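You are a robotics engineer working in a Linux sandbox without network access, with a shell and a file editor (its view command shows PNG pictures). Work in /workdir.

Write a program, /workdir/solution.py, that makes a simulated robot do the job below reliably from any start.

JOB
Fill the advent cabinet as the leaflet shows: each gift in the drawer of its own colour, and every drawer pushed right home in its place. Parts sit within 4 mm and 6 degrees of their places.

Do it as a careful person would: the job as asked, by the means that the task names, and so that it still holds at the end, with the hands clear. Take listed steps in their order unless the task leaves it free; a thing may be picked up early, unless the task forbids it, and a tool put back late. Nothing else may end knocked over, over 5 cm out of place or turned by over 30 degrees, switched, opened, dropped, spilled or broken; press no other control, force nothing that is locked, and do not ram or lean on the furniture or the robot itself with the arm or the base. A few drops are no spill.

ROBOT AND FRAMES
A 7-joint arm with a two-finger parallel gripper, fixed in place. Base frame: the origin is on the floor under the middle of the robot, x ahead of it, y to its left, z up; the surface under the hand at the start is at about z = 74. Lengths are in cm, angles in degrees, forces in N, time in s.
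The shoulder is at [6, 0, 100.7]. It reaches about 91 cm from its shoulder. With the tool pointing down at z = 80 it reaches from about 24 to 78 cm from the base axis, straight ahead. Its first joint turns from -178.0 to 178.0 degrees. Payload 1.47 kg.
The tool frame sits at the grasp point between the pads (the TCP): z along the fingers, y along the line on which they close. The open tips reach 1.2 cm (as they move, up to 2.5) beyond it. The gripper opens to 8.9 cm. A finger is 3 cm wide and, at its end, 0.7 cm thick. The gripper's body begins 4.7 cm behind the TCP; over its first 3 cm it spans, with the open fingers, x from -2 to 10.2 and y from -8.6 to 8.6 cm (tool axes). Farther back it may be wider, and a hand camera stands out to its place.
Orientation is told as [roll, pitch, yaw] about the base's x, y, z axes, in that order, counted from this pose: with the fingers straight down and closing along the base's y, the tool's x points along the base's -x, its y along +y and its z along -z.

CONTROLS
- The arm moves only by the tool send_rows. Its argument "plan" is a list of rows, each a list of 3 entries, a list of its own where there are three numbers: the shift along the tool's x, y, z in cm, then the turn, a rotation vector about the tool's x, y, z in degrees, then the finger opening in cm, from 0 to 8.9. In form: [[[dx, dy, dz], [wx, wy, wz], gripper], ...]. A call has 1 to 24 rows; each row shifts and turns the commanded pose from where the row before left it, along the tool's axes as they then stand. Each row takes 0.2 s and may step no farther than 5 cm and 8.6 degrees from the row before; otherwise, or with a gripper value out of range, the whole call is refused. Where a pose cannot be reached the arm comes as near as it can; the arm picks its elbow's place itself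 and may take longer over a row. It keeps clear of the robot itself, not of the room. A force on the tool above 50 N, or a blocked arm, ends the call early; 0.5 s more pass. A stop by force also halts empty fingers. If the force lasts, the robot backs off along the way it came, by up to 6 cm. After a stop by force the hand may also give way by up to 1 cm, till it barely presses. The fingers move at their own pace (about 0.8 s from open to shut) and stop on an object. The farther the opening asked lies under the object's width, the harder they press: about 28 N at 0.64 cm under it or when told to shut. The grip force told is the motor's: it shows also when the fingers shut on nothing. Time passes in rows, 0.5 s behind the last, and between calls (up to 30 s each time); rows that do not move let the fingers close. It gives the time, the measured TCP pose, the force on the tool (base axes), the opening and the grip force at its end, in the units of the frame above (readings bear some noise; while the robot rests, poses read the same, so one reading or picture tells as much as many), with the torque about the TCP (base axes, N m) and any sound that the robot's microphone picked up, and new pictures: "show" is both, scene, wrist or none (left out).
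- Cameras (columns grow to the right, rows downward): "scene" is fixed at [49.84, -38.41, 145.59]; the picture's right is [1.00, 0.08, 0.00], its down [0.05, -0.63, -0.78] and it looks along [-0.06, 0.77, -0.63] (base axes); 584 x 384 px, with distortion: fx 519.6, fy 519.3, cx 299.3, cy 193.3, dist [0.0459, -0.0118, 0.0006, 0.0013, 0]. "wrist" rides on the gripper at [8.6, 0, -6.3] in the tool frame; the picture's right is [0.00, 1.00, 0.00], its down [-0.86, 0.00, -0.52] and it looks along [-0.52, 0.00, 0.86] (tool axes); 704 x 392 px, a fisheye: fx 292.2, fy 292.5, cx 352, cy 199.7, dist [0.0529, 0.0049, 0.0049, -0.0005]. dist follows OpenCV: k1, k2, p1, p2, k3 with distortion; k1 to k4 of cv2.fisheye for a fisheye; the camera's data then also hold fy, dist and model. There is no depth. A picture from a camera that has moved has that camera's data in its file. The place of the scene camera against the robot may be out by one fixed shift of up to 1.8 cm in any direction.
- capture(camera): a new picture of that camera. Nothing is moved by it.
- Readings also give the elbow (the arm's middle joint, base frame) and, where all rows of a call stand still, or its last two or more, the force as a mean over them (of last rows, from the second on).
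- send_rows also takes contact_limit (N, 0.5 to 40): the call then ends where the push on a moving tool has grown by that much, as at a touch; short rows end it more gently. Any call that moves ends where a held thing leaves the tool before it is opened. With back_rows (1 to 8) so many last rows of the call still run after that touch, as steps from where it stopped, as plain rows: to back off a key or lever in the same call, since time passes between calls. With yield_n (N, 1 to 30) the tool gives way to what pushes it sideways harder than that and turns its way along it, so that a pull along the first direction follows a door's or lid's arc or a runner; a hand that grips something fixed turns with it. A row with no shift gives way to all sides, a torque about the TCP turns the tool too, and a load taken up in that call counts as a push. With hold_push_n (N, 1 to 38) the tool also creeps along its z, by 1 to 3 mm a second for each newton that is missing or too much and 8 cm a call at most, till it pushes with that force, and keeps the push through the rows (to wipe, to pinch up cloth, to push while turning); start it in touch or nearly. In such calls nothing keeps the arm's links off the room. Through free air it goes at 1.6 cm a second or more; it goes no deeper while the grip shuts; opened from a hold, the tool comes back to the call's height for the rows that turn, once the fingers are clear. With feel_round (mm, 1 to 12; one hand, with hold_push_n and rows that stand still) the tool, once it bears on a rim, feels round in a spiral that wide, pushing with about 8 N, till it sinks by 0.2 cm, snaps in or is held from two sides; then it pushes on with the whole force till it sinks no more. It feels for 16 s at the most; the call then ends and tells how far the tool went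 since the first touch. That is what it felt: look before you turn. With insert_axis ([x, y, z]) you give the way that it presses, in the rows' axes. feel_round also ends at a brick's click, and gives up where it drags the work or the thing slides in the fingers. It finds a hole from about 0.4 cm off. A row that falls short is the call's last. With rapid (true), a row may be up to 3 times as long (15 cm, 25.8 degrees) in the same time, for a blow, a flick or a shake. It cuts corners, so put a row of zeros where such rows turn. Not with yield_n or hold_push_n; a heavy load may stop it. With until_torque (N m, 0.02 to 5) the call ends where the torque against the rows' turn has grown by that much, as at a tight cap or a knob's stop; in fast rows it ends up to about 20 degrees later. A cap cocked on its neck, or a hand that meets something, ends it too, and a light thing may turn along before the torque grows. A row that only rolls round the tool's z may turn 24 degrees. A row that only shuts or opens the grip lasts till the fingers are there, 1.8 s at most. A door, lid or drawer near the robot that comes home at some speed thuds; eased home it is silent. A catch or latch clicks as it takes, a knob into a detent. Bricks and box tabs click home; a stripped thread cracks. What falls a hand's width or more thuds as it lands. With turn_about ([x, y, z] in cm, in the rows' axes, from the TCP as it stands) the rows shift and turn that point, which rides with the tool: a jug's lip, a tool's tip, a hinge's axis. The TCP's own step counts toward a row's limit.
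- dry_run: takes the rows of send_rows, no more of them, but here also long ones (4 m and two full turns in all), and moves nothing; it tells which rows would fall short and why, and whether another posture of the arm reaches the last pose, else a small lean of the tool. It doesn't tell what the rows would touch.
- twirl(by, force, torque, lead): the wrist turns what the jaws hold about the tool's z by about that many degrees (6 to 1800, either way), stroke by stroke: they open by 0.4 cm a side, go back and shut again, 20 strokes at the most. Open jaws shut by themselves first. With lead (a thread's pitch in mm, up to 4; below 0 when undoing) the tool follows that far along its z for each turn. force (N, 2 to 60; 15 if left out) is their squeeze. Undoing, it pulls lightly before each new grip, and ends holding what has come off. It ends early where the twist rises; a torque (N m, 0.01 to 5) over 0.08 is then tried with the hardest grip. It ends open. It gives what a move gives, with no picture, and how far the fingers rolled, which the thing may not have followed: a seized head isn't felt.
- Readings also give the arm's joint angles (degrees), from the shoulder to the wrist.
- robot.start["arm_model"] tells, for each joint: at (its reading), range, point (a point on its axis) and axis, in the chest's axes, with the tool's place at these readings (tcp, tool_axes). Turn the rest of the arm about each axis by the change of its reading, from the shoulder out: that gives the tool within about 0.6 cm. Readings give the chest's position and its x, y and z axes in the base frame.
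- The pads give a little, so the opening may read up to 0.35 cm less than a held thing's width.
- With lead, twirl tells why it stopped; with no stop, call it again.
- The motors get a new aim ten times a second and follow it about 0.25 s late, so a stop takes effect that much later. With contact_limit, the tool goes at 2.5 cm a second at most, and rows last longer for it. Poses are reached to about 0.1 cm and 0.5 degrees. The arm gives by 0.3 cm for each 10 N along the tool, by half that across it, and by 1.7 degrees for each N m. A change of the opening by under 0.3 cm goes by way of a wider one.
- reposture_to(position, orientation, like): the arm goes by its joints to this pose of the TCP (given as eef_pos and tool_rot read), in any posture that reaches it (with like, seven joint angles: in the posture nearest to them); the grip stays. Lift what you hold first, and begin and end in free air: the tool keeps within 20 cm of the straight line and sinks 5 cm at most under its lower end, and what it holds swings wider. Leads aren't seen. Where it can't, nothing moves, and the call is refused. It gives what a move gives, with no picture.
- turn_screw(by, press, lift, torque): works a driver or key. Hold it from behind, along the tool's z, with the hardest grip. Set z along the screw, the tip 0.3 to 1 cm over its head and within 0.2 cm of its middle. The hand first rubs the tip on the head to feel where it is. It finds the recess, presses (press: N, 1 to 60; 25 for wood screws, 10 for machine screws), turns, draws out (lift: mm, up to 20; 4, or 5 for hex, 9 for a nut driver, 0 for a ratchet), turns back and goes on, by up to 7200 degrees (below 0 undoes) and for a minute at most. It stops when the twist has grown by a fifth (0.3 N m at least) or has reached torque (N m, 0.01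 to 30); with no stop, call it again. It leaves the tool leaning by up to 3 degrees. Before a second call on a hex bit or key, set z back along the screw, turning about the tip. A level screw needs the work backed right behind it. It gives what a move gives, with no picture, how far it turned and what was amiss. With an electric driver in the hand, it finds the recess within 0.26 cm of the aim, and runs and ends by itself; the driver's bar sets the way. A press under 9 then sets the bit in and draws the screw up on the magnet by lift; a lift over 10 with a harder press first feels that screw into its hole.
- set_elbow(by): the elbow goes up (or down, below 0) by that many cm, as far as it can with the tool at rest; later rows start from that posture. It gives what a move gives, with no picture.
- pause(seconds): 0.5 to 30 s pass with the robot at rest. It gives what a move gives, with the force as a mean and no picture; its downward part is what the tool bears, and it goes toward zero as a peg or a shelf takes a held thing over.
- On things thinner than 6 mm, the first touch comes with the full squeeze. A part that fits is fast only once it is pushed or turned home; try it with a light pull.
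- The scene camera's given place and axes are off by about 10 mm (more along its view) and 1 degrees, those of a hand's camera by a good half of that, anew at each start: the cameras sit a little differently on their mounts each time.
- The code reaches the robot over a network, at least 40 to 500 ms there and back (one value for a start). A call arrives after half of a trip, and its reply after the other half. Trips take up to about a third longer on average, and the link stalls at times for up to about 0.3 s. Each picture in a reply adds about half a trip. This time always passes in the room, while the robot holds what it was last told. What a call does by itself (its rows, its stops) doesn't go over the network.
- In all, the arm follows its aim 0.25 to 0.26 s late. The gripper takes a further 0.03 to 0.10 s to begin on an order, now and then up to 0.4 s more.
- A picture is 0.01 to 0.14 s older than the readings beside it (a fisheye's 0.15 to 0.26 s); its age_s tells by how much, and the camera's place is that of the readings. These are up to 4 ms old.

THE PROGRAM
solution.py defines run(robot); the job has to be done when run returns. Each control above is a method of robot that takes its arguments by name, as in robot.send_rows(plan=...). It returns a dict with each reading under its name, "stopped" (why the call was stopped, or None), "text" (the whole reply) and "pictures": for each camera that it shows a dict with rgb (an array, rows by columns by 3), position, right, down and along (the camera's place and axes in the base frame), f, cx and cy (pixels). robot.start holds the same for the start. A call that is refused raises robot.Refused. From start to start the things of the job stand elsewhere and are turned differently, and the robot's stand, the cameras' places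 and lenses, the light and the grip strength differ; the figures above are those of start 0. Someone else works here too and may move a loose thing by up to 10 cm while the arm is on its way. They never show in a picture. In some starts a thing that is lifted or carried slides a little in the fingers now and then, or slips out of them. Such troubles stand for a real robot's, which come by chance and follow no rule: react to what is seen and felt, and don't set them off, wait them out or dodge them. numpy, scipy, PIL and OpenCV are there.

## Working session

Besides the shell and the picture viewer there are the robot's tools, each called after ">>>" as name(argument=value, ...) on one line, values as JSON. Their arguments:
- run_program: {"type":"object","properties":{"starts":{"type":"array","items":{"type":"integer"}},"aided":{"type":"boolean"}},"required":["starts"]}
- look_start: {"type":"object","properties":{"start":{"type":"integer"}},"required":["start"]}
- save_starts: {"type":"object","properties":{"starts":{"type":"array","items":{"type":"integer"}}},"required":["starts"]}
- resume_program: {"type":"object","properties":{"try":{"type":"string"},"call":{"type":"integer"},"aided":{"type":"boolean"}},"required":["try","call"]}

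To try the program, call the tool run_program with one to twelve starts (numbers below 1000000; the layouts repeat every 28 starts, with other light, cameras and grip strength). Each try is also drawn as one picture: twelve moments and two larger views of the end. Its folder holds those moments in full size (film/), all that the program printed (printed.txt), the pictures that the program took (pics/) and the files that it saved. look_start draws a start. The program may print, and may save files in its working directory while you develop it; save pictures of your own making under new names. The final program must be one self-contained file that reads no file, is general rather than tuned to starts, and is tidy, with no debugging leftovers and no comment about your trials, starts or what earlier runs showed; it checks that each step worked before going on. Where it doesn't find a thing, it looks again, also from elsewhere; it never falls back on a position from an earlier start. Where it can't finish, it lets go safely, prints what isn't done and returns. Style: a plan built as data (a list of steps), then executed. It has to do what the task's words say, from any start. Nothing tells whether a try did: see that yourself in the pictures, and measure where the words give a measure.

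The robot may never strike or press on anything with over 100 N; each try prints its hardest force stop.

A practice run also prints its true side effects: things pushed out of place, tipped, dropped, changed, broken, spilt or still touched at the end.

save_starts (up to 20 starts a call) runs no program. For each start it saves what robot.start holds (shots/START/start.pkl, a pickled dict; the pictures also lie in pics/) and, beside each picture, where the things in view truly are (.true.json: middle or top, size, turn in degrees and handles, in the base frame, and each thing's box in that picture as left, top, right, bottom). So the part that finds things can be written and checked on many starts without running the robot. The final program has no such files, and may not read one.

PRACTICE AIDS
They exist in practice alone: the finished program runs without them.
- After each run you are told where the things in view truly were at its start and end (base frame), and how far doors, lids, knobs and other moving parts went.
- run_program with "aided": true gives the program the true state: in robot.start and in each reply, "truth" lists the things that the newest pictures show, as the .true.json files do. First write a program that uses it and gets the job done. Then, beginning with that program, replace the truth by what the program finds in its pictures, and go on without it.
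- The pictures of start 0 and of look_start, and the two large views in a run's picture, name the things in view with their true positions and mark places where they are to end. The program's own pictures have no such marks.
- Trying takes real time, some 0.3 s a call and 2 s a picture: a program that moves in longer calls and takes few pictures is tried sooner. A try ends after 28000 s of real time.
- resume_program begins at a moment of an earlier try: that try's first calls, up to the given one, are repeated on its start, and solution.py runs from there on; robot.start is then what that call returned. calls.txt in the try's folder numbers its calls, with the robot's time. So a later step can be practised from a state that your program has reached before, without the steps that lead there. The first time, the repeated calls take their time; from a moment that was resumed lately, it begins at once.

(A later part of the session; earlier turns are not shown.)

View /tmp/v.png

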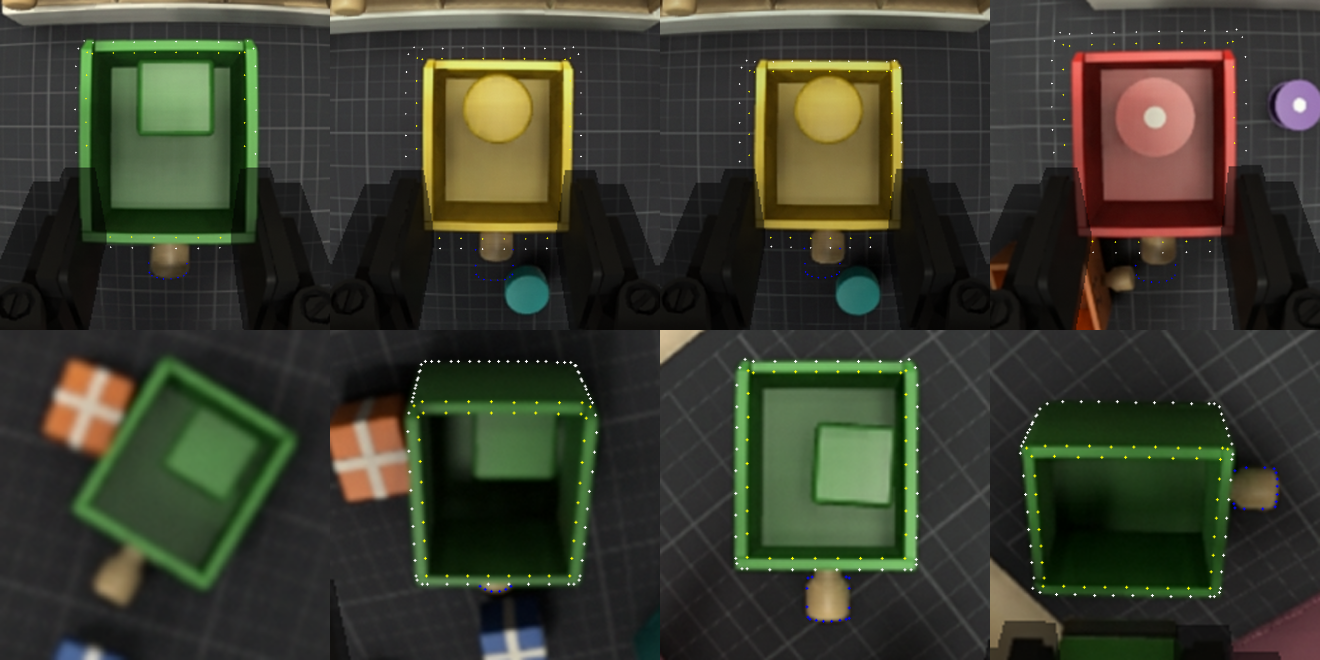

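```bash
cd /workdir; wc -l src/*; cat src/a_geometry.py src/b_kit.py src/b2_hand.py
```

```text
   172 src/a_geometry.py
    31 src/b2_hand.py
   165 src/b_kit.py
   315 src/c_vision.py
   213 src/d_search.py
   181 src/e_arm.py
   122 src/f_world.py
   316 src/g_planner.py
   581 src/h_job.py
  2096 total
"""Fill the advent cabinet: each gift into the drawer of its colour, each drawer home in its cell.

Lengths are in cm and angles in degrees. Poses are 4 x 4 matrices in the base frame.
"""
import itertools
from collections import Counter, namedtuple
from functools import lru_cache

import cv2
import numpy as np
from scipy.spatial import ConvexHull
from scipy.spatial.transform import Rotation

# ---------------------------------------------------------------- poses

X, Y, Z = np.eye(3)
inverse = np.linalg.inv


def unit(v):
    return v / (np.linalg.norm(v, axis=-1, keepdims=True) + 1e-12)


def turn(axis, angle):
    """The rotation matrix about a unit axis."""
    x, y, z = axis
    k = np.array([[0, -z, y], [z, 0, -x], [-y, x, 0]])
    a = np.radians(angle)
    return np.eye(3) + np.sin(a) * k + (1 - np.cos(a)) * k @ k


def rotvec(R):
    return Rotation.from_matrix(R).as_rotvec(degrees=True)


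def from_rotvec(w):
    return turn(unit(np.asarray(w, float)), np.linalg.norm(w))


def align(a, b):
    """The least rotation that takes the unit vector a to b."""
    axis = np.cross(a, b)
    return turn(unit(axis if axis.any() else np.cross(a, (1, 2, 0))), angle_between(a, b))


def angle_between(a, b):
    return np.degrees(np.arccos(np.clip(a @ b, -1, 1)))


def heading(v):
    return np.degrees(np.arctan2(v[1], v[0]))


def wrap(angle):
    return (angle + 180) % 360 - 180


def pose(t=(0, 0, 0), R=np.eye(3)):
    T = np.eye(4)
    T[:3, :3], T[:3, 3] = R, t
    return T


def apply(T, points):
    return np.asarray(points, float) @ T[:3, :3].T + T[:3, 3]


def shifted(T, by):
    return pose(T[:3, 3] + by, T[:3, :3])


def apart(A, B):
    """The distance and the angle between two poses."""
    return np.linalg.norm(A[:3, 3] - B[:3, 3]), np.linalg.norm(rotvec(A[:3, :3].T @ B[:3, :3]))


# ---------------------------------------------------------------- shapes

PAINT = "paint"


class Solid:
    """A convex body. Its finish is PAINT where it has the colour of the part that it belongs to."""

    def __init__(self, corners, finish=None):
        self.corners, self.finish, self.painted = np.array(corners, float), finish, finish == PAINT
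        planes = ConvexHull(self.corners).equations
        self.planes = planes[np.unique(planes.round(4) + 0.0, axis=0, return_index=True)[1]]

    def distance(self, points):
        """At most the distance of points from the body; below zero inside."""
        return (points @ self.planes[:, :3].T + self.planes[:, 3]).max(-1)

    def entry(self, origin, points):
        """The fraction of the way from origin to each point at which the ray enters; inf if never."""
        slope = (points - origin) @ self.planes[:, :3].T + 1e-12
        at = -(self.planes[:, :3] @ origin + self.planes[:, 3]) / slope
        enter = np.where(slope < 0, at, -np.inf).max(1)
        leave = np.where(slope > 0, at, np.inf).min(1)
        return np.where((enter < leave) & (leave > 0), enter, np.inf)

    def edges(self, spacing):
        """Points along the edges, as rows of: place, direction, the normals of the two faces."""
        on = np.abs(self.corners @ self.planes[:, :3].T + self.planes[:, 3]) < 1e-4
        rows = []
        for i, j in itertools.combinations(range(len(self.planes)), 2):
            ends = self.corners[on[:, i] & on[:, j]]
            if len(ends) == 2:
                along = ends[1] - ends[0]
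                n = max(1, round(np.linalg.norm(along) / spacing))
                rows += [[ends[0] + along * (k + 0.5) / n, unit(along), self.planes[i, :3], self.planes[j, :3]]
                         for k in range(n)]
        return np.array(rows)


def box(x, y, z, finish=None):
    return Solid(list(itertools.product(x, y, z)), finish)


def cylinder(diameter, span, finish=None, axis=Z, centre=(0, 0, 0)):
    ring = [turn(Z, a) @ X * diameter * 0.505 for a in np.arange(0, 360, 22.5)]
    return Solid([align(Z, axis) @ (p + Z * h) + centre for p in ring for h in span], finish)


class Shape:
    """Solids joined into one body, with points on those edges that can show in a picture.

    Edges within the solid called recess border on hollows, which look darker than their frame.
    """

    def __init__(self, solids, spacing, recess=None):
        self.solids = solids
        self.painted = any(s.painted for s in solids)
        self.corners = np.vstack([s.corners for s in solids])
        self.painted_corners = np.array([c for s in solids if s.painted for c in s.corners])
        self.planes = np.vstack([s.planes for s in solids])
        self.firsts = np.cumsum([0] + [len(s.planes) for s in solids[:-1]])
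        self.hull = Solid(self.corners)
        self.outline = np.vstack([self.corners, self.hull.edges(2.0)[:, 0]])
        self.low, self.high = self.corners.min(0), self.corners.max(0)
        self.radius = np.linalg.norm(self.corners, axis=1).max()
        edges, painted = [], []
        for solid in solids:
            e = solid.edges(spacing)
            buried = np.zeros(len(e), bool)
            for side in (e[:, 2] - e[:, 3], e[:, 3] - e[:, 2]):
                buried |= self.distance(e[:, 0] + 0.02 * unit(side)) < 0
            edges.append(e[~buried])
            painted += [solid.painted] * (~buried).sum()
        self.edges, self.edge_painted = np.vstack(edges), np.array(painted)
        self.points = np.vstack([self.corners, self.edges[:, 0]])
        self.edge_recessed = recess.distance(self.edges[:, 0]) < 0 if recess else np.zeros(len(painted), bool)

    def distance(self, points):
        heights = points @ self.planes[:, :3].T + self.planes[:, 3]
        return np.maximum.reduceat(heights, self.firsts, axis=1).min(1)

    def entries(self, origin, points):
        return np.array([s.entry(origin, points) for s in self.solids])


def is_near(first, second, margin):
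    """Whether two things cut into each other or leave less than about this gap."""
    if np.linalg.norm(first.place - second.place) < first.shape.radius + second.shape.radius + margin:
        for a, b in ((first, second), (second, first)):
            points = apply(inverse(a.pose) @ b.pose, b.shape.points)
            points = points[((points > a.shape.low - margin) & (points < a.shape.high + margin)).all(1)]
            if len(points) and a.shape.distance(points).min() < margin:
                return True
    return False


# ---------------------------------------------------------------- the kit and its surroundings

TABLE_Z = 74.0
BOARD_SIZE = (62.0, 30.0, 0.9)
BOARD_Z = TABLE_Z + BOARD_SIZE[2]

# A drawer's origin is the middle of its box; its knob points along -y.
DRAWER_SIZE = np.array([4.8, 5.6, 3.6])
DRAWER_WALL, DRAWER_FLOOR = 0.3, 0.4
KNOB_LENGTH, KNOB_DIAMETER, KNOB_Z = 1.8, 1.3, -0.7

# The cabinet's origin is under the middle of its front; y points into the cells.
CELL_PITCH = (5.34, 4.25)
PANEL, OUTER_PANEL = 0.3, 0.4
PLINTH = (23.4, 7.9, 3.0)
PLINTH_LIP = 0.15
LOW_FLOOR = 3.55
BODY_HALF_WIDTH = 2 * CELL_PITCH[0] - PANEL / 2 + OUTER_PANEL
BODY_TOP, BODY_DEPTH = 11.9, 6.1
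HOME_DEPTH = 0.15
GABLE_THICKNESS, EAVES, GABLE_TOP = 0.4, 12.65, 17.1


def both(half):
    return -half, half


def drawer_shape():
    w, d, h = DRAWER_SIZE / 2
    t = DRAWER_WALL
    wall = [(w - t, -d), (w, -d), (w, d - 0.4), (w - 0.11, d), (w - t, d)]
    sides = [Solid([(side * x, y, z) for x, y in wall for z in both(h)], PAINT) for side in (-1, 1)]
    return Shape(sides + [box(both(w), (-d, t - d), both(h), PAINT),
                          box(both(w - 0.11), (d - t, d), (-h, h - 0.25), PAINT),
                          box(both(w - t), both(d), (-h, DRAWER_FLOOR - h), PAINT),
                          cylinder(0.8, (d, d + 0.6), "wood", -Y, Z * KNOB_Z),
                          cylinder(KNOB_DIAMETER, (d + 0.6, d + KNOB_LENGTH), "wood", -Y, Z * KNOB_Z)], 0.61)


def cabinet_shape():
    w, deep, high = BODY_HALF_WIDTH, (0, BODY_DEPTH), (PLINTH[2], BODY_TOP)
    shelf = LOW_FLOOR + CELL_PITCH[1]
    uprights = [(-w, OUTER_PANEL - w), (w - OUTER_PANEL, w)] + [np.add(both(PANEL / 2), i * CELL_PITCH[0])
                                                                for i in (-1, 0, 1)]
    shelves = [(PLINTH[2] - 0.01, LOW_FLOOR), (shelf - PANEL, shelf), (BODY_TOP - PANEL, BODY_TOP)]
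    gable = [(-w, BODY_TOP), (w, BODY_TOP), (-w, EAVES), (w, EAVES), (0, GABLE_TOP)]
    solids = [box(both(PLINTH[0] / 2), (-PLINTH_LIP, PLINTH[1] - PLINTH_LIP), (0, PLINTH[2])),
              box(both(w), (BODY_DEPTH - OUTER_PANEL, BODY_DEPTH), high),
              Solid([(x, y, z) for x, z in gable for y in (BODY_DEPTH - GABLE_THICKNESS, BODY_DEPTH)])]
    solids += [box(x, deep, high) for x in uprights] + [box(both(w), deep, z) for z in shelves]
    return Shape(solids, 1.03, box(both(w - 0.2), (-0.05, 1), (LOW_FLOOR - 0.1, BODY_TOP - 0.15)))


DRAWER = drawer_shape()
CABINET = cabinet_shape()
TABLE = Shape([box(both(200), both(200), (-10, 0))], 400)
BOARD = Shape([box(both(BOARD_SIZE[0] / 2), both(BOARD_SIZE[1] / 2), (0, BOARD_SIZE[2]))], 2.0)
LEAFLET = Shape([Solid([(x, y + t, z) for x in both(21) for y, z in ((0, 0.3), (14.8, 25.9)) for t in (0, 0.3)])], 2.0)
REEL = Shape([cylinder(2.6, (0.7, 0.9), PAINT), cylinder(2.2, both(0.7), PAINT), cylinder(2.6, (-0.9, -0.7), PAINT)], 0.4)
POT = Shape([cylinder(2.5, (-0.4, 1.0), PAINT), cylinder(2.4, (-1.0, -0.4), "white")], 0.4)
CUBE = Shape([box(both(1.2), both(1.2), (-0.3, 0.9), PAINT), box(both(1.15), both(1.15), (-0.9, -0.3), "black")], 0.35)
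PARCEL = Shape([box(both(1.25), both(1.1), both(0.9), PAINT), box(both(1.26), both(0.22), both(0.91), "white"),
                box(both(0.22), both(1.11), both(0.91), "white")], 0.35)

# The leaflet's steps in their order: colour, gift, column from the left, row from the bottom.
LEAFLET_STEPS = [("red", REEL, 0, 1), ("green", CUBE, 1, 1), ("yellow", POT, 2, 1), ("blue", PARCEL, 3, 1),
                 ("pink", CUBE, 0, 0), ("teal", POT, 1, 0), ("orange", PARCEL, 2, 0), ("purple", REEL, 3, 0)]

# Each colour's region of (hue, saturation in per cent), after white balance.
PAINTS = {"red": [(-9, 105), (12, 105), (12.5, 55), (14, 36), (5, 38), (-2, 56)],
          "orange": [(12, 105), (29, 105), (29, 55), (25, 42), (14, 40), (12.5, 55)],
          "yellow": [(38, 105), (72, 105), (72, 45), (48, 45), (42, 55), (38, 68)],
          "green": [(76, 105), (138, 105), (138, 24), (76, 28)],
          "teal": [(144, 105), (197, 105), (197, 24), (144, 24)],
          "blue": [(203, 105), (246, 105), (246, 22), (203, 22)],
          "purple": [(250, 105), (315, 105), (315, 17), (250, 17)],
          "pink": [(-35, 80), (-6, 80), (-2, 56), (5, 38), (7, 15), (-35, 15)],
          "wood": [(28, 80), (38, 68), (42, 55), (48, 45), (48, 18), (22, 18), (29, 55)]}
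# Overexposure pales colours and shifts their hues.
GLARING_PAINTS = {**PAINTS,
                  "orange": [(12, 105), (37, 105), (36, 50), (33, 36), (14, 36)],
                  "yellow": [(39, 105), (74, 105), (74, 33), (62, 34), (52, 41), (44, 50), (39, 62)],
                  "purple": [(250, 105), (312, 105), (308, 14), (250, 14)],
                  "pink": [(-48, 80), (-6, 80), (-2, 56), (5, 38), (7, 10), (-52, 8)],
                  "wood": [(36, 50), (44, 50), (52, 41), (62, 34), (70, 14), (30, 14)]}

# The ways a part can lie: which of its axes is up, and the turn after which it looks the same again.
RESTS = {DRAWER: [(Z, 180), (X, 180), (-Y, 180)],
         REEL: [(Z, 1), (Y, 180)],
         POT: [(Z, 1), (Y, 360), (-Z, 1)],
         CUBE: [(Z, 90), (Y, 360), (-Z, 90)],
         PARCEL: [(Z, 180), (Y, 180), (X, 180)]}


class Thing:
    """A shape at a pose. While it has a holder (a drawer, the cabinet or the hand), it moves along with that."""

    def __init__(self, name, shape, colour=None, T=None):
        self.name, self.shape, self.colour = name, shape, colour
        self.paint = "glossy pink" if (colour, shape) == ("pink", CUBE) else colour
        self.holder, self.offset, self.lost_at = None, T, None

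    @property
    def pose(self):
        if self.holder is None:
            return self.offset
        return None if self.holder.pose is None else self.holder.pose @ self.offset

    @pose.setter
    def pose(self, T):
        self.offset = T if self.holder is None else inverse(self.holder.pose) @ T

    @property
    def place(self):
        return self.pose[:3, 3]

    @property
    def tilt(self):
        return angle_between(self.pose[:3, 2], Z)

    @property
    def bottom(self):
        return apply(self.pose, self.shape.corners)[:, 2].min()

    @property
    def is_base_up(self):
        return self.shape in (POT, CUBE) and self.tilt > 135

    @property
    def is_packed(self):
        return getattr(self.holder, "shape", None) is DRAWER

    def at(self, T, holder=None):
        """A copy at another pose."""
        copy = Thing(self.name, self.shape, self.colour)
        copy.put(T, holder)
        return copy

    def put(self, T, holder=None):
        self.holder = holder
        self.pose = T

    def lose(self):
        """Mark the thing as missing."""
        if self.pose is not None:
            self.lost_at = self.place
        self.put(None)


def standing(shape, place, R, floor):
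    """The pose in which a shape, turned by R, stands on a floor."""
    return pose((*place[:2], floor - (shape.corners @ R[2]).min()), R)


def seat(gift, x=0.0, y=0.0, yaw=0.0):
    """The pose of a gift that stands in a drawer, in the drawer's frame."""
    return standing(gift.shape, (x, y), turn(Z, yaw), DRAWER_FLOOR - DRAWER_SIZE[2] / 2)


def cell(column, row):
    """The pose of a drawer that is home, in the cabinet's frame."""
    return pose(((column - 1.5) * CELL_PITCH[0], DRAWER_SIZE[1] / 2 + HOME_DEPTH,
                 LOW_FLOOR + row * CELL_PITCH[1] + DRAWER_SIZE[2] / 2))


# ---------------------------------------------------------------- the hand's shape

WIDE_OPEN = 8.9
FINGER_HALF_WIDTH, TIP_LENGTH = 1.5, 0.75
CAMERA_PLACE = np.array([8.6, 0, -6.3])
CAMERA_AXIS = np.array([-0.517, 0, 0.856])


def tip_reach(opening):
    """How far the fingertips stand beyond the TCP: they swing on 5.5 cm links."""
    return np.sqrt(5.5 ** 2 - (opening / 2 - 0.9) ** 2) - 3.0


def finger_solids(opening):
    tip, pad, w = tip_reach(opening), opening / 2, FINGER_HALF_WIDTH
    end = [(0, 0), (0.7, 0), (0.7, TIP_LENGTH), (0, TIP_LENGTH)]
    blade = [(0, TIP_LENGTH), (1.5, TIP_LENGTH), (1.5, 4.2), (0, 4.2)]
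    knuckle = [(0, 4.2), (1.6, 3.9), (3.4, 5.4), (3.4, 7.5), (0, 7.5)]
    return [Solid([(x, side * (pad + y), tip - z) for x in both(w) for y, z in outline])
            for side in (-1, 1) for outline in (end, blade, knuckle)]


@lru_cache(None)
def hand_shape(opening):
    """The fingers, the gripper's body with its connector, the camera on its strut, and the wrist."""
    strut = [(x, y, z) for y in both(2.0) for x, z in ((6.8, -4.6), (10.3, -4.6), (10.3, -9), (6, -17), (3, -17))]
    body = [box(both(2.2), both(6), (-7.8, -4.7)), box(both(3.9), both(6.2), (-17, -7.7)),
            box((-6.8, -3.8), both(2.5), (-15.5, -9.5)), Solid(strut), box(both(5), both(5.5), (-30, -16.9))]
    return Shape(finger_solids(opening) + body, 1.1)
```

```bash
cd /workdir; cat src/c_vision.py src/d_search.py
```

```text
# ---------------------------------------------------------------- pictures

def ramp(value, start, width):
    return np.clip((value - start) / width + 0.5, 0, 1)


def lookup(layer, pixels):
    """A picture layer's values at an array of pixel places; zero outside."""
    flat = pixels.reshape(-1, 2).astype(np.float32)
    rows = -(-len(flat) // 1000)
    grid = np.resize(flat, (rows, min(len(flat), 1000), 2))
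    values = cv2.remap(layer, grid, None, cv2.INTER_LINEAR).reshape(-1, *layer.shape[2:])
    return values[:len(flat)].reshape(pixels.shape[:-1] + layer.shape[2:])


@lru_cache(None)
def paint_table(colour):
    """A colour's soft regions, without and with glare, over half degrees of hue and half per cents of saturation."""
    layers = np.zeros((2, 202, 722), np.float32)
    for layer, regions in zip(layers, (PAINTS, GLARING_PAINTS)):
        cv2.fillPoly(layer, [(2 * np.add(regions[colour], (wrapped, 0))).astype(np.int32) for wrapped in (0, 360)], 1)
    return cv2.blur(np.dstack(layers), (7, 15))


class Camera:
    """What is learnt about the hand camera: how it really sits on its mount, and its colour cast."""

    def __init__(self):
        self.mount = self.gain = None

    def balance(self, rgb):
        """Take the dark board in the middle of a picture for neutral grey."""
        middle = rgb[40:270, 100:-100].reshape(-1, 3).astype(float)
        value = middle.max(1)
        dark = middle[(value > 25) & (value < 100) & (middle.min(1) > 0.72 * value)]
        self.gain = dark.mean() / dark.mean(0) if len(dark) > 500 else np.ones(3)


class View:
    """A picture of the hand's fisheye camera, with the hand's pose and opening."""

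    def __init__(self, picture, camera, tool, opening):
        self.camera, self.tool, self.opening = camera, tool, opening
        self.focal = np.array([picture["f"], picture["fy"]])
        self.centre = np.array([picture["cx"], picture["cy"]])
        self.dist = np.array(picture["dist"])
        if camera.mount is None:
            axes = np.array([picture["right"], picture["down"], picture["along"]]).T
            camera.mount = inverse(tool) @ pose(picture["position"], Rotation.from_matrix(axes).as_matrix())
        if camera.gain is None:
            camera.balance(picture["rgb"])
        self.rgb = (picture["rgb"] * camera.gain / 255).astype(np.float32)
        self.hsv = cv2.cvtColor(cv2.GaussianBlur(self.rgb, (0, 0), 0.7), cv2.COLOR_RGB2HSV)
        self.glare = ramp(cv2.GaussianBlur(picture["rgb"], (0, 0), 0.7).max(2).astype(np.float32), 243, 14)
        self.paints = {}
        self.mask_fingers()

    @property
    def pose(self):
        return self.tool @ self.camera.mount

    @property
    def eye(self):
        return self.pose[:3, 3]

    def project(self, points):
        T = self.pose
        local = (points - T[:3, 3]) @ T[:3, :3]
        off = np.hypot(local[..., 0], local[..., 1]) + 1e-9
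        angle = np.arctan2(off, local[..., 2])
        bent = angle * (1 + np.polyval([*self.dist[::-1], 0], np.minimum(angle, 1.6) ** 2))
        return local[..., :2] * (bent / off)[..., None] * self.focal + self.centre

    def cover(self, mask, points):
        """Clear the convex outline of the points out of a mask."""
        cv2.fillConvexPoly(mask, cv2.convexHull(self.project(points).round().astype(np.int32)), 0)

    def mask_fingers(self):
        """Work out the lens's circle without the fingers."""
        mask = np.zeros(self.rgb.shape[:2], np.float32)
        cv2.circle(mask, tuple(self.centre.astype(int).tolist()), int(self.focal[0] * 1.15), 1, -1)
        for solid in finger_solids(self.opening):
            self.cover(mask, apply(self.tool, np.vstack([solid.corners, solid.edges(1.0)[:, 0]])))
        self.clear = cv2.erode(mask, np.ones((7, 7)), borderValue=0)

    def clear_of(self, things):
        mask = self.clear.copy()
        for thing in things:
            self.cover(mask, apply(thing.pose, thing.shape.outline))
        return cv2.erode(mask, np.ones((5, 5)))

    def paint(self, colour):
        """How well each pixel has this colour, from 0 to 1."""
        if colour not in self.paints:
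            hue, saturation, value = cv2.split(self.hsv)
            if colour == "black":
                match = ramp(-value, -0.13, 0.1)
            elif colour == "dark":
                match = ramp(-saturation, -0.3, 0.15) * ramp(-value, -0.38, 0.15)
            elif colour == "white":
                match = ramp(-saturation, -0.2, 0.2) * ramp(value, 0.36, 0.15)
            elif colour == "glossy pink":
                # A flat top of this pale paint may shine white between its pink edges.
                near = cv2.dilate(cv2.erode(self.paint("pink"), np.ones((3, 3))), np.ones((51, 51)))
                shine = ramp(value, 0.85, 0.06) * ramp(-saturation, np.where(abs(wrap(hue + 20)) < 40, -0.2, -0.07), 0.04)
                match = np.maximum(self.paint("pink"), near * shine).astype(np.float32)
            elif colour == "print":
                lines = ramp(cv2.morphologyEx(value, cv2.MORPH_BLACKHAT, np.ones((7, 7))), 0.12, 0.08)
                match = (5 * cv2.blur(lines, (25, 25))).clip(0, 1) * ramp(cv2.blur(self.paint("white"), (35, 35)), 0.3, 0.3)
            else:
                plain, glaring = cv2.split(cv2.remap(paint_table(colour), 2 * hue, 200 * saturation, cv2.INTER_LINEAR))
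                match = (plain + (glaring - plain) * self.glare) * ramp(saturation * value, 0.05, 0.04)
            self.paints[colour] = match
        return self.paints[colour]


# ---------------------------------------------------------------- fitting shapes to edges

OUTLINE, TRIM, CREASES = "outline", "trim", "creases"


def hidden(origin, points, things):
    """Which points are behind one of the things."""
    behind = np.zeros(len(points), bool)
    if len(points):
        middle = points.mean(0)
        spread = np.linalg.norm(points - middle, axis=1).max()
        for other in things:
            reach = np.clip((other.place - origin) @ unit(middle - origin), 0, np.linalg.norm(middle - origin))
            if np.linalg.norm(origin + unit(middle - origin) * reach - other.place) < other.shape.radius + spread:
                back = inverse(other.pose)
                behind |= other.shape.entries(apply(back, origin), apply(back, points)).min(0) < 0.995
    return behind


def visible_edges(thing, view, others, kind):
    """The edge points that a view should show: place, direction, a one pixel step outward, and if recessed.

    The kind is OUTLINE for the outline of what is painted, TRIM for that of the rest, or CREASES for the edges
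    within what is painted. Of an unpainted thing all edges count, but of a recess only its outline.
    """
    shape, eye = thing.shape, view.eye
    origin = apply(inverse(thing.pose), eye)
    point, along, first, second = shape.edges.transpose(1, 0, 2)
    ray = point - origin
    facing = ((ray * first).sum(1) < 0).astype(int) + ((ray * second).sum(1) < 0)
    across = unit(np.cross(ray, along))
    across *= np.sign((across * (first + second)).sum(1) + 1e-9)[:, None]
    keep = (facing > 0) & (np.abs((unit(ray) * along).sum(1)) < 0.97) & ~(shape.edge_recessed & (facing == 2))
    if shape.painted:
        keep &= (shape.edge_painted == (kind != TRIM)) & ((facing == 1) | ((first * second).sum(1) < 0.5))
    keep = np.flatnonzero(keep)
    keep = keep[shape.entries(origin, (point + 0.02 * (first + second))[keep]).min(0) > 0.997]
    if shape.painted:
        alike = [s.painted == (kind != TRIM) for s in shape.solids]
        outer = (facing[keep] == 1) & np.isinf(shape.entries(origin, (point + 0.04 * across)[keep])[alike].min(0))
        keep = keep[outer != (kind == CREASES)]
        if thing.is_base_up:
            keep = keep[np.take(alike, shape.entries(origin, (point - 0.15 * across)[keep]).argmin(0))]
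    point = apply(thing.pose, point)
    if len(keep):
        keep = keep[lookup(view.clear, view.project(point[keep])) > 0.9]
        keep = keep[~hidden(eye, point[keep], others)]
    step = across * np.linalg.norm(ray, axis=1, keepdims=True) / view.focal[0]
    R = thing.pose[:3, :3]
    return point[keep], along[keep] @ R.T, step[keep] @ R.T, shape.edge_recessed[keep]


def find_edges(thing, view, others, reach, kind=OUTLINE):
    """Search across the expected edges. Gives the points, their steps, the offsets found and their weights."""
    point, along, step, recessed = visible_edges(thing, view, others, kind)
    if not len(point):
        return point, step, np.zeros(0), np.zeros(0)
    pixel = view.project(point)
    across = view.project(point + step) - pixel
    beside = 1.5 * unit(view.project(point + 0.05 * along) - pixel)
    offsets = np.arange(-reach - 2.5, reach + 2.6, 0.5)
    lines = pixel[:, None] + across[:, None] * offsets[:, None]
    lines = np.array([lines + k * beside[:, None] for k in (-1, 0, 1)])
    rgb = lookup(view.rgb, lines).mean(0)
    slope = np.linalg.norm(rgb[:, 2:] - rgb[:, :-2], axis=2)
    before, here, after = slope[:, 3:-5], slope[:, 4:-4], slope[:, 5:-3]
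    grey = rgb.mean(2)
    weight = (here >= before) * (here > after) * np.clip(here / (grey[:, 5:-5] + 0.15) / 0.08 - 0.15, 0, 1)
    weight[recessed] *= (grey[:, 4:-6] > grey[:, 6:-4])[recessed]
    if thing.colour and kind == OUTLINE and not thing.is_packed:
        strength = lookup(view.paint(thing.paint), lines).mean(0) * np.ptp(rgb, axis=2)
        inside, outside = strength[:, :-10], strength[:, 10:]
        weight = weight * np.clip((inside - outside) / (inside + outside + 0.02), 0, 1) ** 2
    offsets = offsets[5:-5]
    rows = np.arange(len(point))
    best = (weight * here ** 0.3 * np.exp(-(offsets / reach) ** 2)).argmax(1)
    a, b, c = before[rows, best], here[rows, best], after[rows, best]
    found = offsets[best] + np.clip(0.25 * (c - a) / (2 * b - a - c + 1e-9), -0.5, 0.5)
    return point, step, found, weight[rows, best]


ANY_WAY = np.eye(6)
FLAT = ANY_WAY[:, [0, 1, 5]]


def moved(T, twist):
    """The pose shifted by twist[:3] and turned about its origin by twist[3:] (radians)."""
    return pose(T[:3, 3] + twist[:3], from_rotvec(np.degrees(twist[3:])) @ T[:3, :3])


def fit(things, views, others, reaches, freedoms=None, camera=None):
    """Move things till their edges lie on those in the views; with a camera, correct its mount too.

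    A thing's freedom is a matrix whose columns are the twists that it may make.
    """
    freedoms = freedoms or [ANY_WAY] * len(things)
    starts = np.cumsum([0] + [f.shape[1] for f in freedoms])
    size = starts[-1] + (6 if camera else 0)
    damping = [np.diag(f.T @ np.diag([1, 1, 1, 10, 10, 10]) @ f) for f in freedoms]
    damping = np.diag(np.concatenate(damping + ([[3, 3, 3, 1e4, 1e4, 1e4]] if camera else [])))
    for reach in reaches:
        blocks, offsets, weights = [], [], []
        for (i, thing), view, kind in itertools.product(enumerate(things), views, (OUTLINE, TRIM)):
            if kind == TRIM and not thing.is_base_up:
                continue
            rest = [t for t in (*things, *others) if t.name != thing.name]
            point, step, found, weight = find_edges(thing, view, rest, reach, kind)
            pull = step / (step ** 2).sum(1, keepdims=True)
            block = np.zeros((len(point), size))
            block[:, starts[i]:starts[i + 1]] = np.hstack([pull, np.cross(point - thing.place, pull)]) @ freedoms[i]
            if camera:
                R, eye = view.pose[:3, :3], view.eye
                block[:, -6:] = -np.hstack([pull @ R, np.cross(point - eye, pull) @ R])
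            blocks.append(block)
            offsets.append(found)
            weights.append(weight)
        A, b, weight = np.vstack(blocks), np.concatenate(offsets), np.concatenate(weights)
        change = np.zeros(size)
        for scale in np.maximum(0.7, reach * np.array([1, 0.5, 0.25, 0.25])):
            w = weight / (1 + ((A @ change - b) / scale) ** 2)
            change = np.linalg.solve(A.T @ (A * w[:, None]) + damping, A.T @ (w * b))
        for i, thing in enumerate(things):
            thing.pose = moved(thing.pose, freedoms[i] @ change[starts[i]:starts[i + 1]])
        if camera:
            camera.mount = camera.mount @ moved(np.eye(4), change[-6:])


def edges_shown(thing, views, others, kind, tolerance=1.2):
    """For each of a thing's expected edge points, how well the views show it in its place."""
    rest = [t for t in others if t.name != thing.name]
    found, weight = np.hstack([find_edges(thing, view, rest, 2.5, kind)[2:] for view in views])
    return np.sqrt(weight) * np.exp(-0.5 * (found / tolerance) ** 2)


def edge_support(thing, views, others, kinds=(OUTLINE,), tolerance=1.2):
    """The share of a thing's expected edges that the views show in their place."""
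    shown = np.concatenate([edges_shown(thing, views, others, kind, tolerance) for kind in kinds])
    return shown.sum() / (len(shown) + 5)


# ---------------------------------------------------------------- comparing silhouettes with colours

DISC = np.array([(x, y, 0) for x in np.linspace(-1, 1, 23) for y in np.linspace(-1, 1, 23) if x * x + y * y <= 1])

Overlap = namedtuple("Overlap", "cover trim stray seen")


def silhouette(part, view, others, size=1.15):
    """Points on a disc over a part, as a view sees it: which meet the part, which its paint, and which count."""
    shape, back = part.shape, inverse(part.pose)
    others = [t for t in others if t.name != part.name]
    points = part.place + size * shape.radius * DISC @ align(Z, unit(part.place - view.eye)).T
    entries = shape.entries(apply(back, view.eye), apply(back, points))
    hit = np.isfinite(entries.min(0))
    painted = hit & np.array([s.painted for s in shape.solids])[entries.argmin(0)]
    rays = points - view.eye
    free = lookup(view.clear, view.project(points)) > 0.9
    free &= ~hidden(view.eye, view.eye + rays * np.where(hit, entries.min(0), 1)[:, None], others)
    free &= painted | ~hidden(view.eye, view.eye + 1.5 * rays, [t for t in others if t.colour == part.colour])
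    return points, hit, painted, free


def overlap(part, views, others):
    """Compare a part's expected silhouette with its colour in the views.

    Gives the overlap over the union; how much of its knob, base or ribbon has the colour of that, less a half,
    and how much the part's own instead; and the number of views' worth seen.
    """
    common = union = trim = stray = trim_area = seen = 0
    for view in views:
        points, hit, painted, free = silhouette(part, view, others)
        pixels = view.project(points)
        paint = lookup(view.paint(part.paint), pixels)
        weight = (30 / np.linalg.norm(part.place - view.eye)) ** 2
        common += weight * (paint * painted)[free].sum()
        union += weight * np.maximum(paint * (painted | ~hit | (part.shape is not PARCEL)), painted)[free].sum()
        seen += (painted & free).sum() / max(40, painted.sum())
        trimmed = free & hit & ~painted
        if trimmed.any():
            trim += weight * (lookup(view.paint(part.shape.solids[-1].finish), pixels[trimmed]) - 0.5).sum()
            stray += weight * paint[trimmed].sum()
            trim_area += weight * trimmed.sum()
    return Overlap(common / (union + 1), trim / (trim_area + 10), stray / (trim_area + 10), seen)


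def centre_on_colour(part, views, others):
    """Shift a part over the table till its silhouette has the same middle as the patch of its colour."""
    for _ in range(3):
        shift, total = np.zeros(3), 0.1
        for view in views:
            points, _, painted, free = silhouette(part, view, others, 1.3)
            shown, expected = lookup(view.paint(part.paint), view.project(points)) * free, painted & free
            if shown.sum() > 5 and expected.sum() > 5:
                step, ray = shown @ points / shown.sum() - points[expected].mean(0), unit(part.place - view.eye)
                weight = expected.sum() * ray[2] ** 2 / np.linalg.norm(part.place - view.eye) ** 2
                shift, total = shift + 100 * weight * (step - ray * step[2] / ray[2]), total + 100 * weight
        part.pose = shifted(part.pose, shift / total)


# ---------------------------------------------------------------- searching the table

GRID_STEP, GRID_HALF, GRID_MIDDLE = 0.5, 160, np.array([40.0, 35.0])
GRID = np.dstack(np.meshgrid(*[np.arange(-GRID_HALF, GRID_HALF + 1) * GRID_STEP] * 2)) + GRID_MIDDLE


def votes(colour, z, views, covering=()):
    """For each place of the grid at one height, the share of the views that show a colour there."""
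    points = np.dstack([GRID, np.full(GRID.shape[:2], z)])
    total, count = 0, 0.1
    for view in views:
        pixels = view.project(points)
        seen = lookup(view.clear_of(covering), pixels) * (35 / np.linalg.norm(points - view.eye, axis=2)) ** 2
        total, count = total + seen * lookup(view.paint(colour), pixels), count + seen
    return (total / count).astype(np.float32)


def rim(colour, z, x, y, bands):
    """Signs along the four sides of a rectangle; a band is its distance outward from and to, and its weight."""
    return [(colour, z, [(x, (y[0] - b, y[0] - a), w) for a, b, w in bands]),
            (colour, z, [(x, (y[1] + a, y[1] + b), w) for a, b, w in bands]),
            (colour, z, [((x[0] - b, x[0] - a), y, w) for a, b, w in bands]),
            (colour, z, [((x[1] + a, x[1] + b), y, w) for a, b, w in bands])]


# A large thing is told by signs: a colour at a height, and weighted patches where it should or shouldn't be.
SIGNS = {
    BOARD: rim("dark", TABLE_Z + 0.9, both(BOARD_SIZE[0] / 2), both(BOARD_SIZE[1] / 2), [(-4, 0, 1), (0, 4, -1)]),
    CABINET: rim("white", BOARD_Z + 1.8, both(PLINTH[0] / 2), (0, PLINTH[1]), [(-3, -1.5, -0.6), (-1, 1, 1), (2, 4, -0.6)])
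    + [("wood", BOARD_Z + 9, [(both(9), (1, 5), 0.5)])],
    LEAFLET: [("white", TABLE_Z + 1, [(both(20), (0.5, 3), 1), (both(20), (-4, -1), -1)]),
              ("white", TABLE_Z + 1, [((-20, -17), (0.5, 6), 1), ((-25, -22), (0.5, 6), -1)]),
              ("white", TABLE_Z + 1, [((17, 20), (0.5, 6), 1), ((22, 25), (0.5, 6), -1)]),
              ("print", TABLE_Z + 12, [(both(20), (3, 9), 3)])]}


def likely_poses(shape, views, others, z, yaws, count):
    """Upright poses at which the signs of a large thing are best met."""
    maps = {key: votes(*key, views, others) for key in {sign[:2] for sign in SIGNS[shape]}}
    size, found = GRID.shape[:2], []
    for yaw in yaws:
        spin = cv2.getRotationMatrix2D((GRID_HALF, GRID_HALF), yaw, 1)
        sums = {key: np.pad(cv2.integral(cv2.warpAffine(m, spin, size), sdepth=cv2.CV_32F), 80, "edge")
                for key, m in maps.items()}
        score = 0
        for colour, height, patches in SIGNS[shape]:
            contrast = 0
            for x, y, weight in patches:
                (x0, x1), (y0, y1) = (np.array([x, y]) / GRID_STEP).round().astype(int) + [80, 81]
                a, b, c, d = (sums[colour, height][j:j + size[0], i:i + size[1]] for j in (y0, y1) for i in (x0, x1))
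                contrast = contrast + (a - b - c + d) * np.float32(weight / ((x1 - x0) * (y1 - y0)))
            score = score + np.sqrt(contrast.clip(0) + 0.03)
        offset = GRID.reshape(-1, 2)[score.argmax()] - GRID_MIDDLE
        found.append((score.max(), pose((*GRID_MIDDLE, z), turn(Z, yaw)) @ pose((*offset, 0))))
    poses = []
    for _, T in sorted(found, key=lambda f: -f[0]):
        if all(distance > 3 or angle > 15 for distance, angle in (apart(T, other) for other in poses)):
            poses.append(T)
    return poses[:count]


def best_fit(thing, poses, views, others, freedom):
    """Fit a large thing from each of the poses. Gives the share of its edges seen at the best, and that pose."""
    options = [thing.at(T) for T in poses]
    for option in options:
        fit([option], views, others, [9, 6], [FLAT])
        fit([option], views, others, [6, 4], [freedom])
    return max(((edge_support(o, views, others), o.pose) for o in options), key=lambda o: o[0])


def find_blob(part, views, others):
    """Where the views best agree on a patch of a part's colour and size, and how well it is filled."""
    covering = [t for t in others if t.shape in (CABINET, LEAFLET) or t.colour == part.colour]
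    seen = votes(part.paint, BOARD_Z - 0.2 + part.shape.high[2], views, covering)
    fill = cv2.GaussianBlur(seen, (0, 0), 3.2 if part.shape is DRAWER else 1.4)
    if part.shape is not DRAWER:
        fill -= 0.7 * cv2.GaussianBlur(seen, (0, 0), 4.5)
    return GRID.reshape(-1, 2)[fill.argmax()], fill.max()


def board_margin(board, points):
    """How far points lie inside the board's outline, seen from above."""
    return (np.array(BOARD_SIZE[:2]) / 2 - np.abs(apply(inverse(board.pose), points)[..., :2])).min(-1)


def likeness(part, views, others):
    """A score for a part's pose: about 1 where the views show it just so."""
    cover, trim, stray, _ = overlap(part, views, others)
    if part.is_base_up:
        # Only a strip of its paint shows, and that lies in the shade.
        return 0.5 * np.sqrt(cover) + 0.5 * edge_support(part, views, others, (OUTLINE, TRIM)) + 0.3 * (trim - stray)
    return 0.7 * cover + 0.3 * edge_support(part, views, others, (OUTLINE, CREASES)) + 0.1 * (trim - stray)


def upward_axis(part):
    """The axis of a part that would point up if it lay level."""
    up = part.pose[2, :3]
    if part.shape in (REEL, POT) and abs(up[2]) < 0.7:
        return unit(up * (1, 1, 0))
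    return np.eye(3)[np.abs(up).argmax()] * np.sign(up[np.abs(up).argmax()])


def levelled(part):
    """A part's axes as they would be if it lay level."""
    return align(part.pose[:3, :3] @ upward_axis(part), Z) @ part.pose[:3, :3]


def lean_on(board, part):
    """Stand a part on the table where it is, tipped outward just enough to clear the board's edge."""
    margin = board_margin(board, part.place)
    inward = unit(np.array([board_margin(board, part.place + 0.1 * axis) - margin for axis in (X, Y, Z)]))
    R = levelled(part)
    # Seen along the edge, corners are complex numbers; a line through the edge must pass under all of them.
    corners = part.shape.corners @ R.T @ (inward + 1j * Z) * np.exp(1j * np.radians(np.arange(42)))[:, None]
    corners += margin - 1j * (corners.imag.min(1, keepdims=True) + BOARD_SIZE[2])
    gaps = np.multiply.outer(np.exp(-1j * np.radians(np.arange(0, 91, 2))), corners).imag.min(2).max(0)
    angle = np.flatnonzero(gaps < -0.03).max(initial=-1) + 1
    part.pose = standing(part.shape, part.place, turn(np.cross(inward, Z), angle) @ R, TABLE_Z)


Guess = namedtuple("Guess", "part leans doubt")


def ways_to_lie(part, place, board):
    """The poses in which a part may lie at a place: on the board, beside it, or leaning on its edge.

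    Each comes with a doubt that is the greater the rarer such a pose is.
    """
    shape, margin = part.shape, board_margin(board, np.array([*place[:2], BOARD_Z]))
    floors = [z for z, possible in ((BOARD_Z, margin > -0.6), (TABLE_Z, margin < 0.6 - shape.high[0])) if possible]
    for up, period in RESTS[shape]:
        for yaw in range(0, period, 30 if period < 360 else 45):
            R, doubt = turn(Z, yaw) @ align(up, Z), 0.0 if up is Z else 0.04
            for floor in floors:
                yield Guess(part.at(standing(shape, place, R, floor)), False, doubt)
            if -shape.radius - 0.3 < margin < 0.8:
                yield Guess(part.at(standing(shape, place, R, TABLE_Z)), True, doubt)


def find_rest(part, place, views, others, board):
    """How a part lies near a place, and the score of that pose. The pose that it was known in has a head start."""
    def refine(guess, some_views, reaches):
        for reach in reaches:
            if guess.leans:
                lean_on(board, guess.part)
            fit([guess.part], some_views, others, [reach], [FLAT])

    def score(guess):
        """A part that seems to lie flat against the board's edge more likely leans on it."""
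        margins = board_margin(board, apply(guess.part.pose, part.shape.corners))
        against = guess.part.bottom < BOARD_Z - 0.1 and is_level(guess.part) and margins.max() > -0.4
        return likeness(guess.part, views, others) - guess.doubt - 0.06 * against

    guesses = []
    for up in (Z, -Z) if part.shape in (POT, CUBE) else (Z,):
        first = part.at(standing(part.shape, place, align(up, Z), BOARD_Z - 0.2))
        centre_on_colour(first, views[:2], others)
        guesses += [g for g in ways_to_lie(part, first.place, board) if g.part.is_base_up == first.is_base_up]
    for guess in guesses:
        refine(guess, views[:2], [max(5, round(0.6 * views[0].focal[0] / np.linalg.norm(first.place - views[0].eye))), 5])
    guesses = sorted(guesses, key=lambda g: g.doubt - np.dot(overlap(g.part, views[:2], others), (1, 0.1, -0.1, 0)))[:6]
    if part.pose is not None and np.linalg.norm(part.place - guesses[0].part.place) < 1.5:
        guesses.append(Guess(part.at(part.pose), not is_level(part), -0.03))
    for guess in guesses:
        refine(guess, views, [6, 4, 3])
    return max(((score(guess), guess.part.pose) for guess in guesses), key=lambda o: o[0])


def is_level(part):
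    """Whether a part lies flat on one of its faces or, if it is round, on its side."""
    up = np.abs(part.pose[2, :3])
    return up.max() > 0.9998 or part.shape in (REEL, POT) and up[2] < 0.02


def orient_drawer(drawer, views, others, known):
    """Of a drawer's four poses with the same silhouette, the one whose knob and hollow the views show."""
    def score(option):
        _, trim, stray, _ = overlap(option, views, others)
        knob, creases = (edges_shown(option, views, others, kind, 1.4) ** 2 - 0.33 for kind in (TRIM, CREASES))
        return (trim - 4 * stray + (0.2 * knob.sum() + 0.05 * creases.sum()) / len(views)
                + 0.3 * (option.tilt < 45) + 0.3 * (known is not None and apart(option.pose, known)[1] < 20))

    return max((drawer.at(drawer.pose @ pose(R=R)) for R in (np.eye(3), turn(X, 180), turn(Y, 180), turn(Z, 180))),
               key=score).pose


def find_seat(gift, drawer, view):
    """Where a view from above shows a gift's top, brighter than the drawer's floor, and how well: up to 1."""
    shape, top = gift.shape, gift.shape.solids[0]
    rim = np.array([edge for edge in top.edges(0.3) if edge[0, 2] > top.corners[:, 2].max() - 0.01])
    inward = -(rim[:, 2] + rim[:, 3]) * (1, 1, 0)
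    bevel = 0.0 if shape is REEL else 0.12
    rings = rim[:, 0] + np.multiply.outer(bevel + np.array([-0.08, 0.12, 0.32]), inward)
    sides = np.array([inward @ side > 0.6 for side in (X, Y, -X, -Y)]).T
    light = np.log(cv2.GaussianBlur(view.rgb.mean(2), (0, 0), 0.6) + 0.02)

    def best(xs, ys, yaws):
        places, found = np.array(list(itertools.product(xs, ys, [0]))), []
        for yaw in [0] if shape in (REEL, POT) else yaws:
            points = apply(drawer.pose, apply(seat(gift, yaw=yaw), rings)[:, None] + places[:, None])
            outer, middle, inner = lookup(light, view.project(points))
            contrast = np.tanh((2 * middle - outer - inner) / 0.15) @ sides / sides.sum(0)
            score = (contrast.mean(1) + contrast.min(1)) / 2
            found.append((score.max(), *places[score.argmax(), :2], yaw))
        return max(found)

    room = DRAWER_SIZE[:2] / 2 - DRAWER_WALL - shape.high[:2] + 0.1
    _, x, y, yaw = best(np.arange(*both(room[0]), 0.1), np.arange(*both(room[1]), 0.1), range(-42, 46, 6))
    near = np.linspace(-1, 1, 9)
    score, x, y, yaw = best(x + 0.12 * near, y + 0.12 * near, yaw + 4 * near)
    return seat(gift, x, y, yaw), score
```

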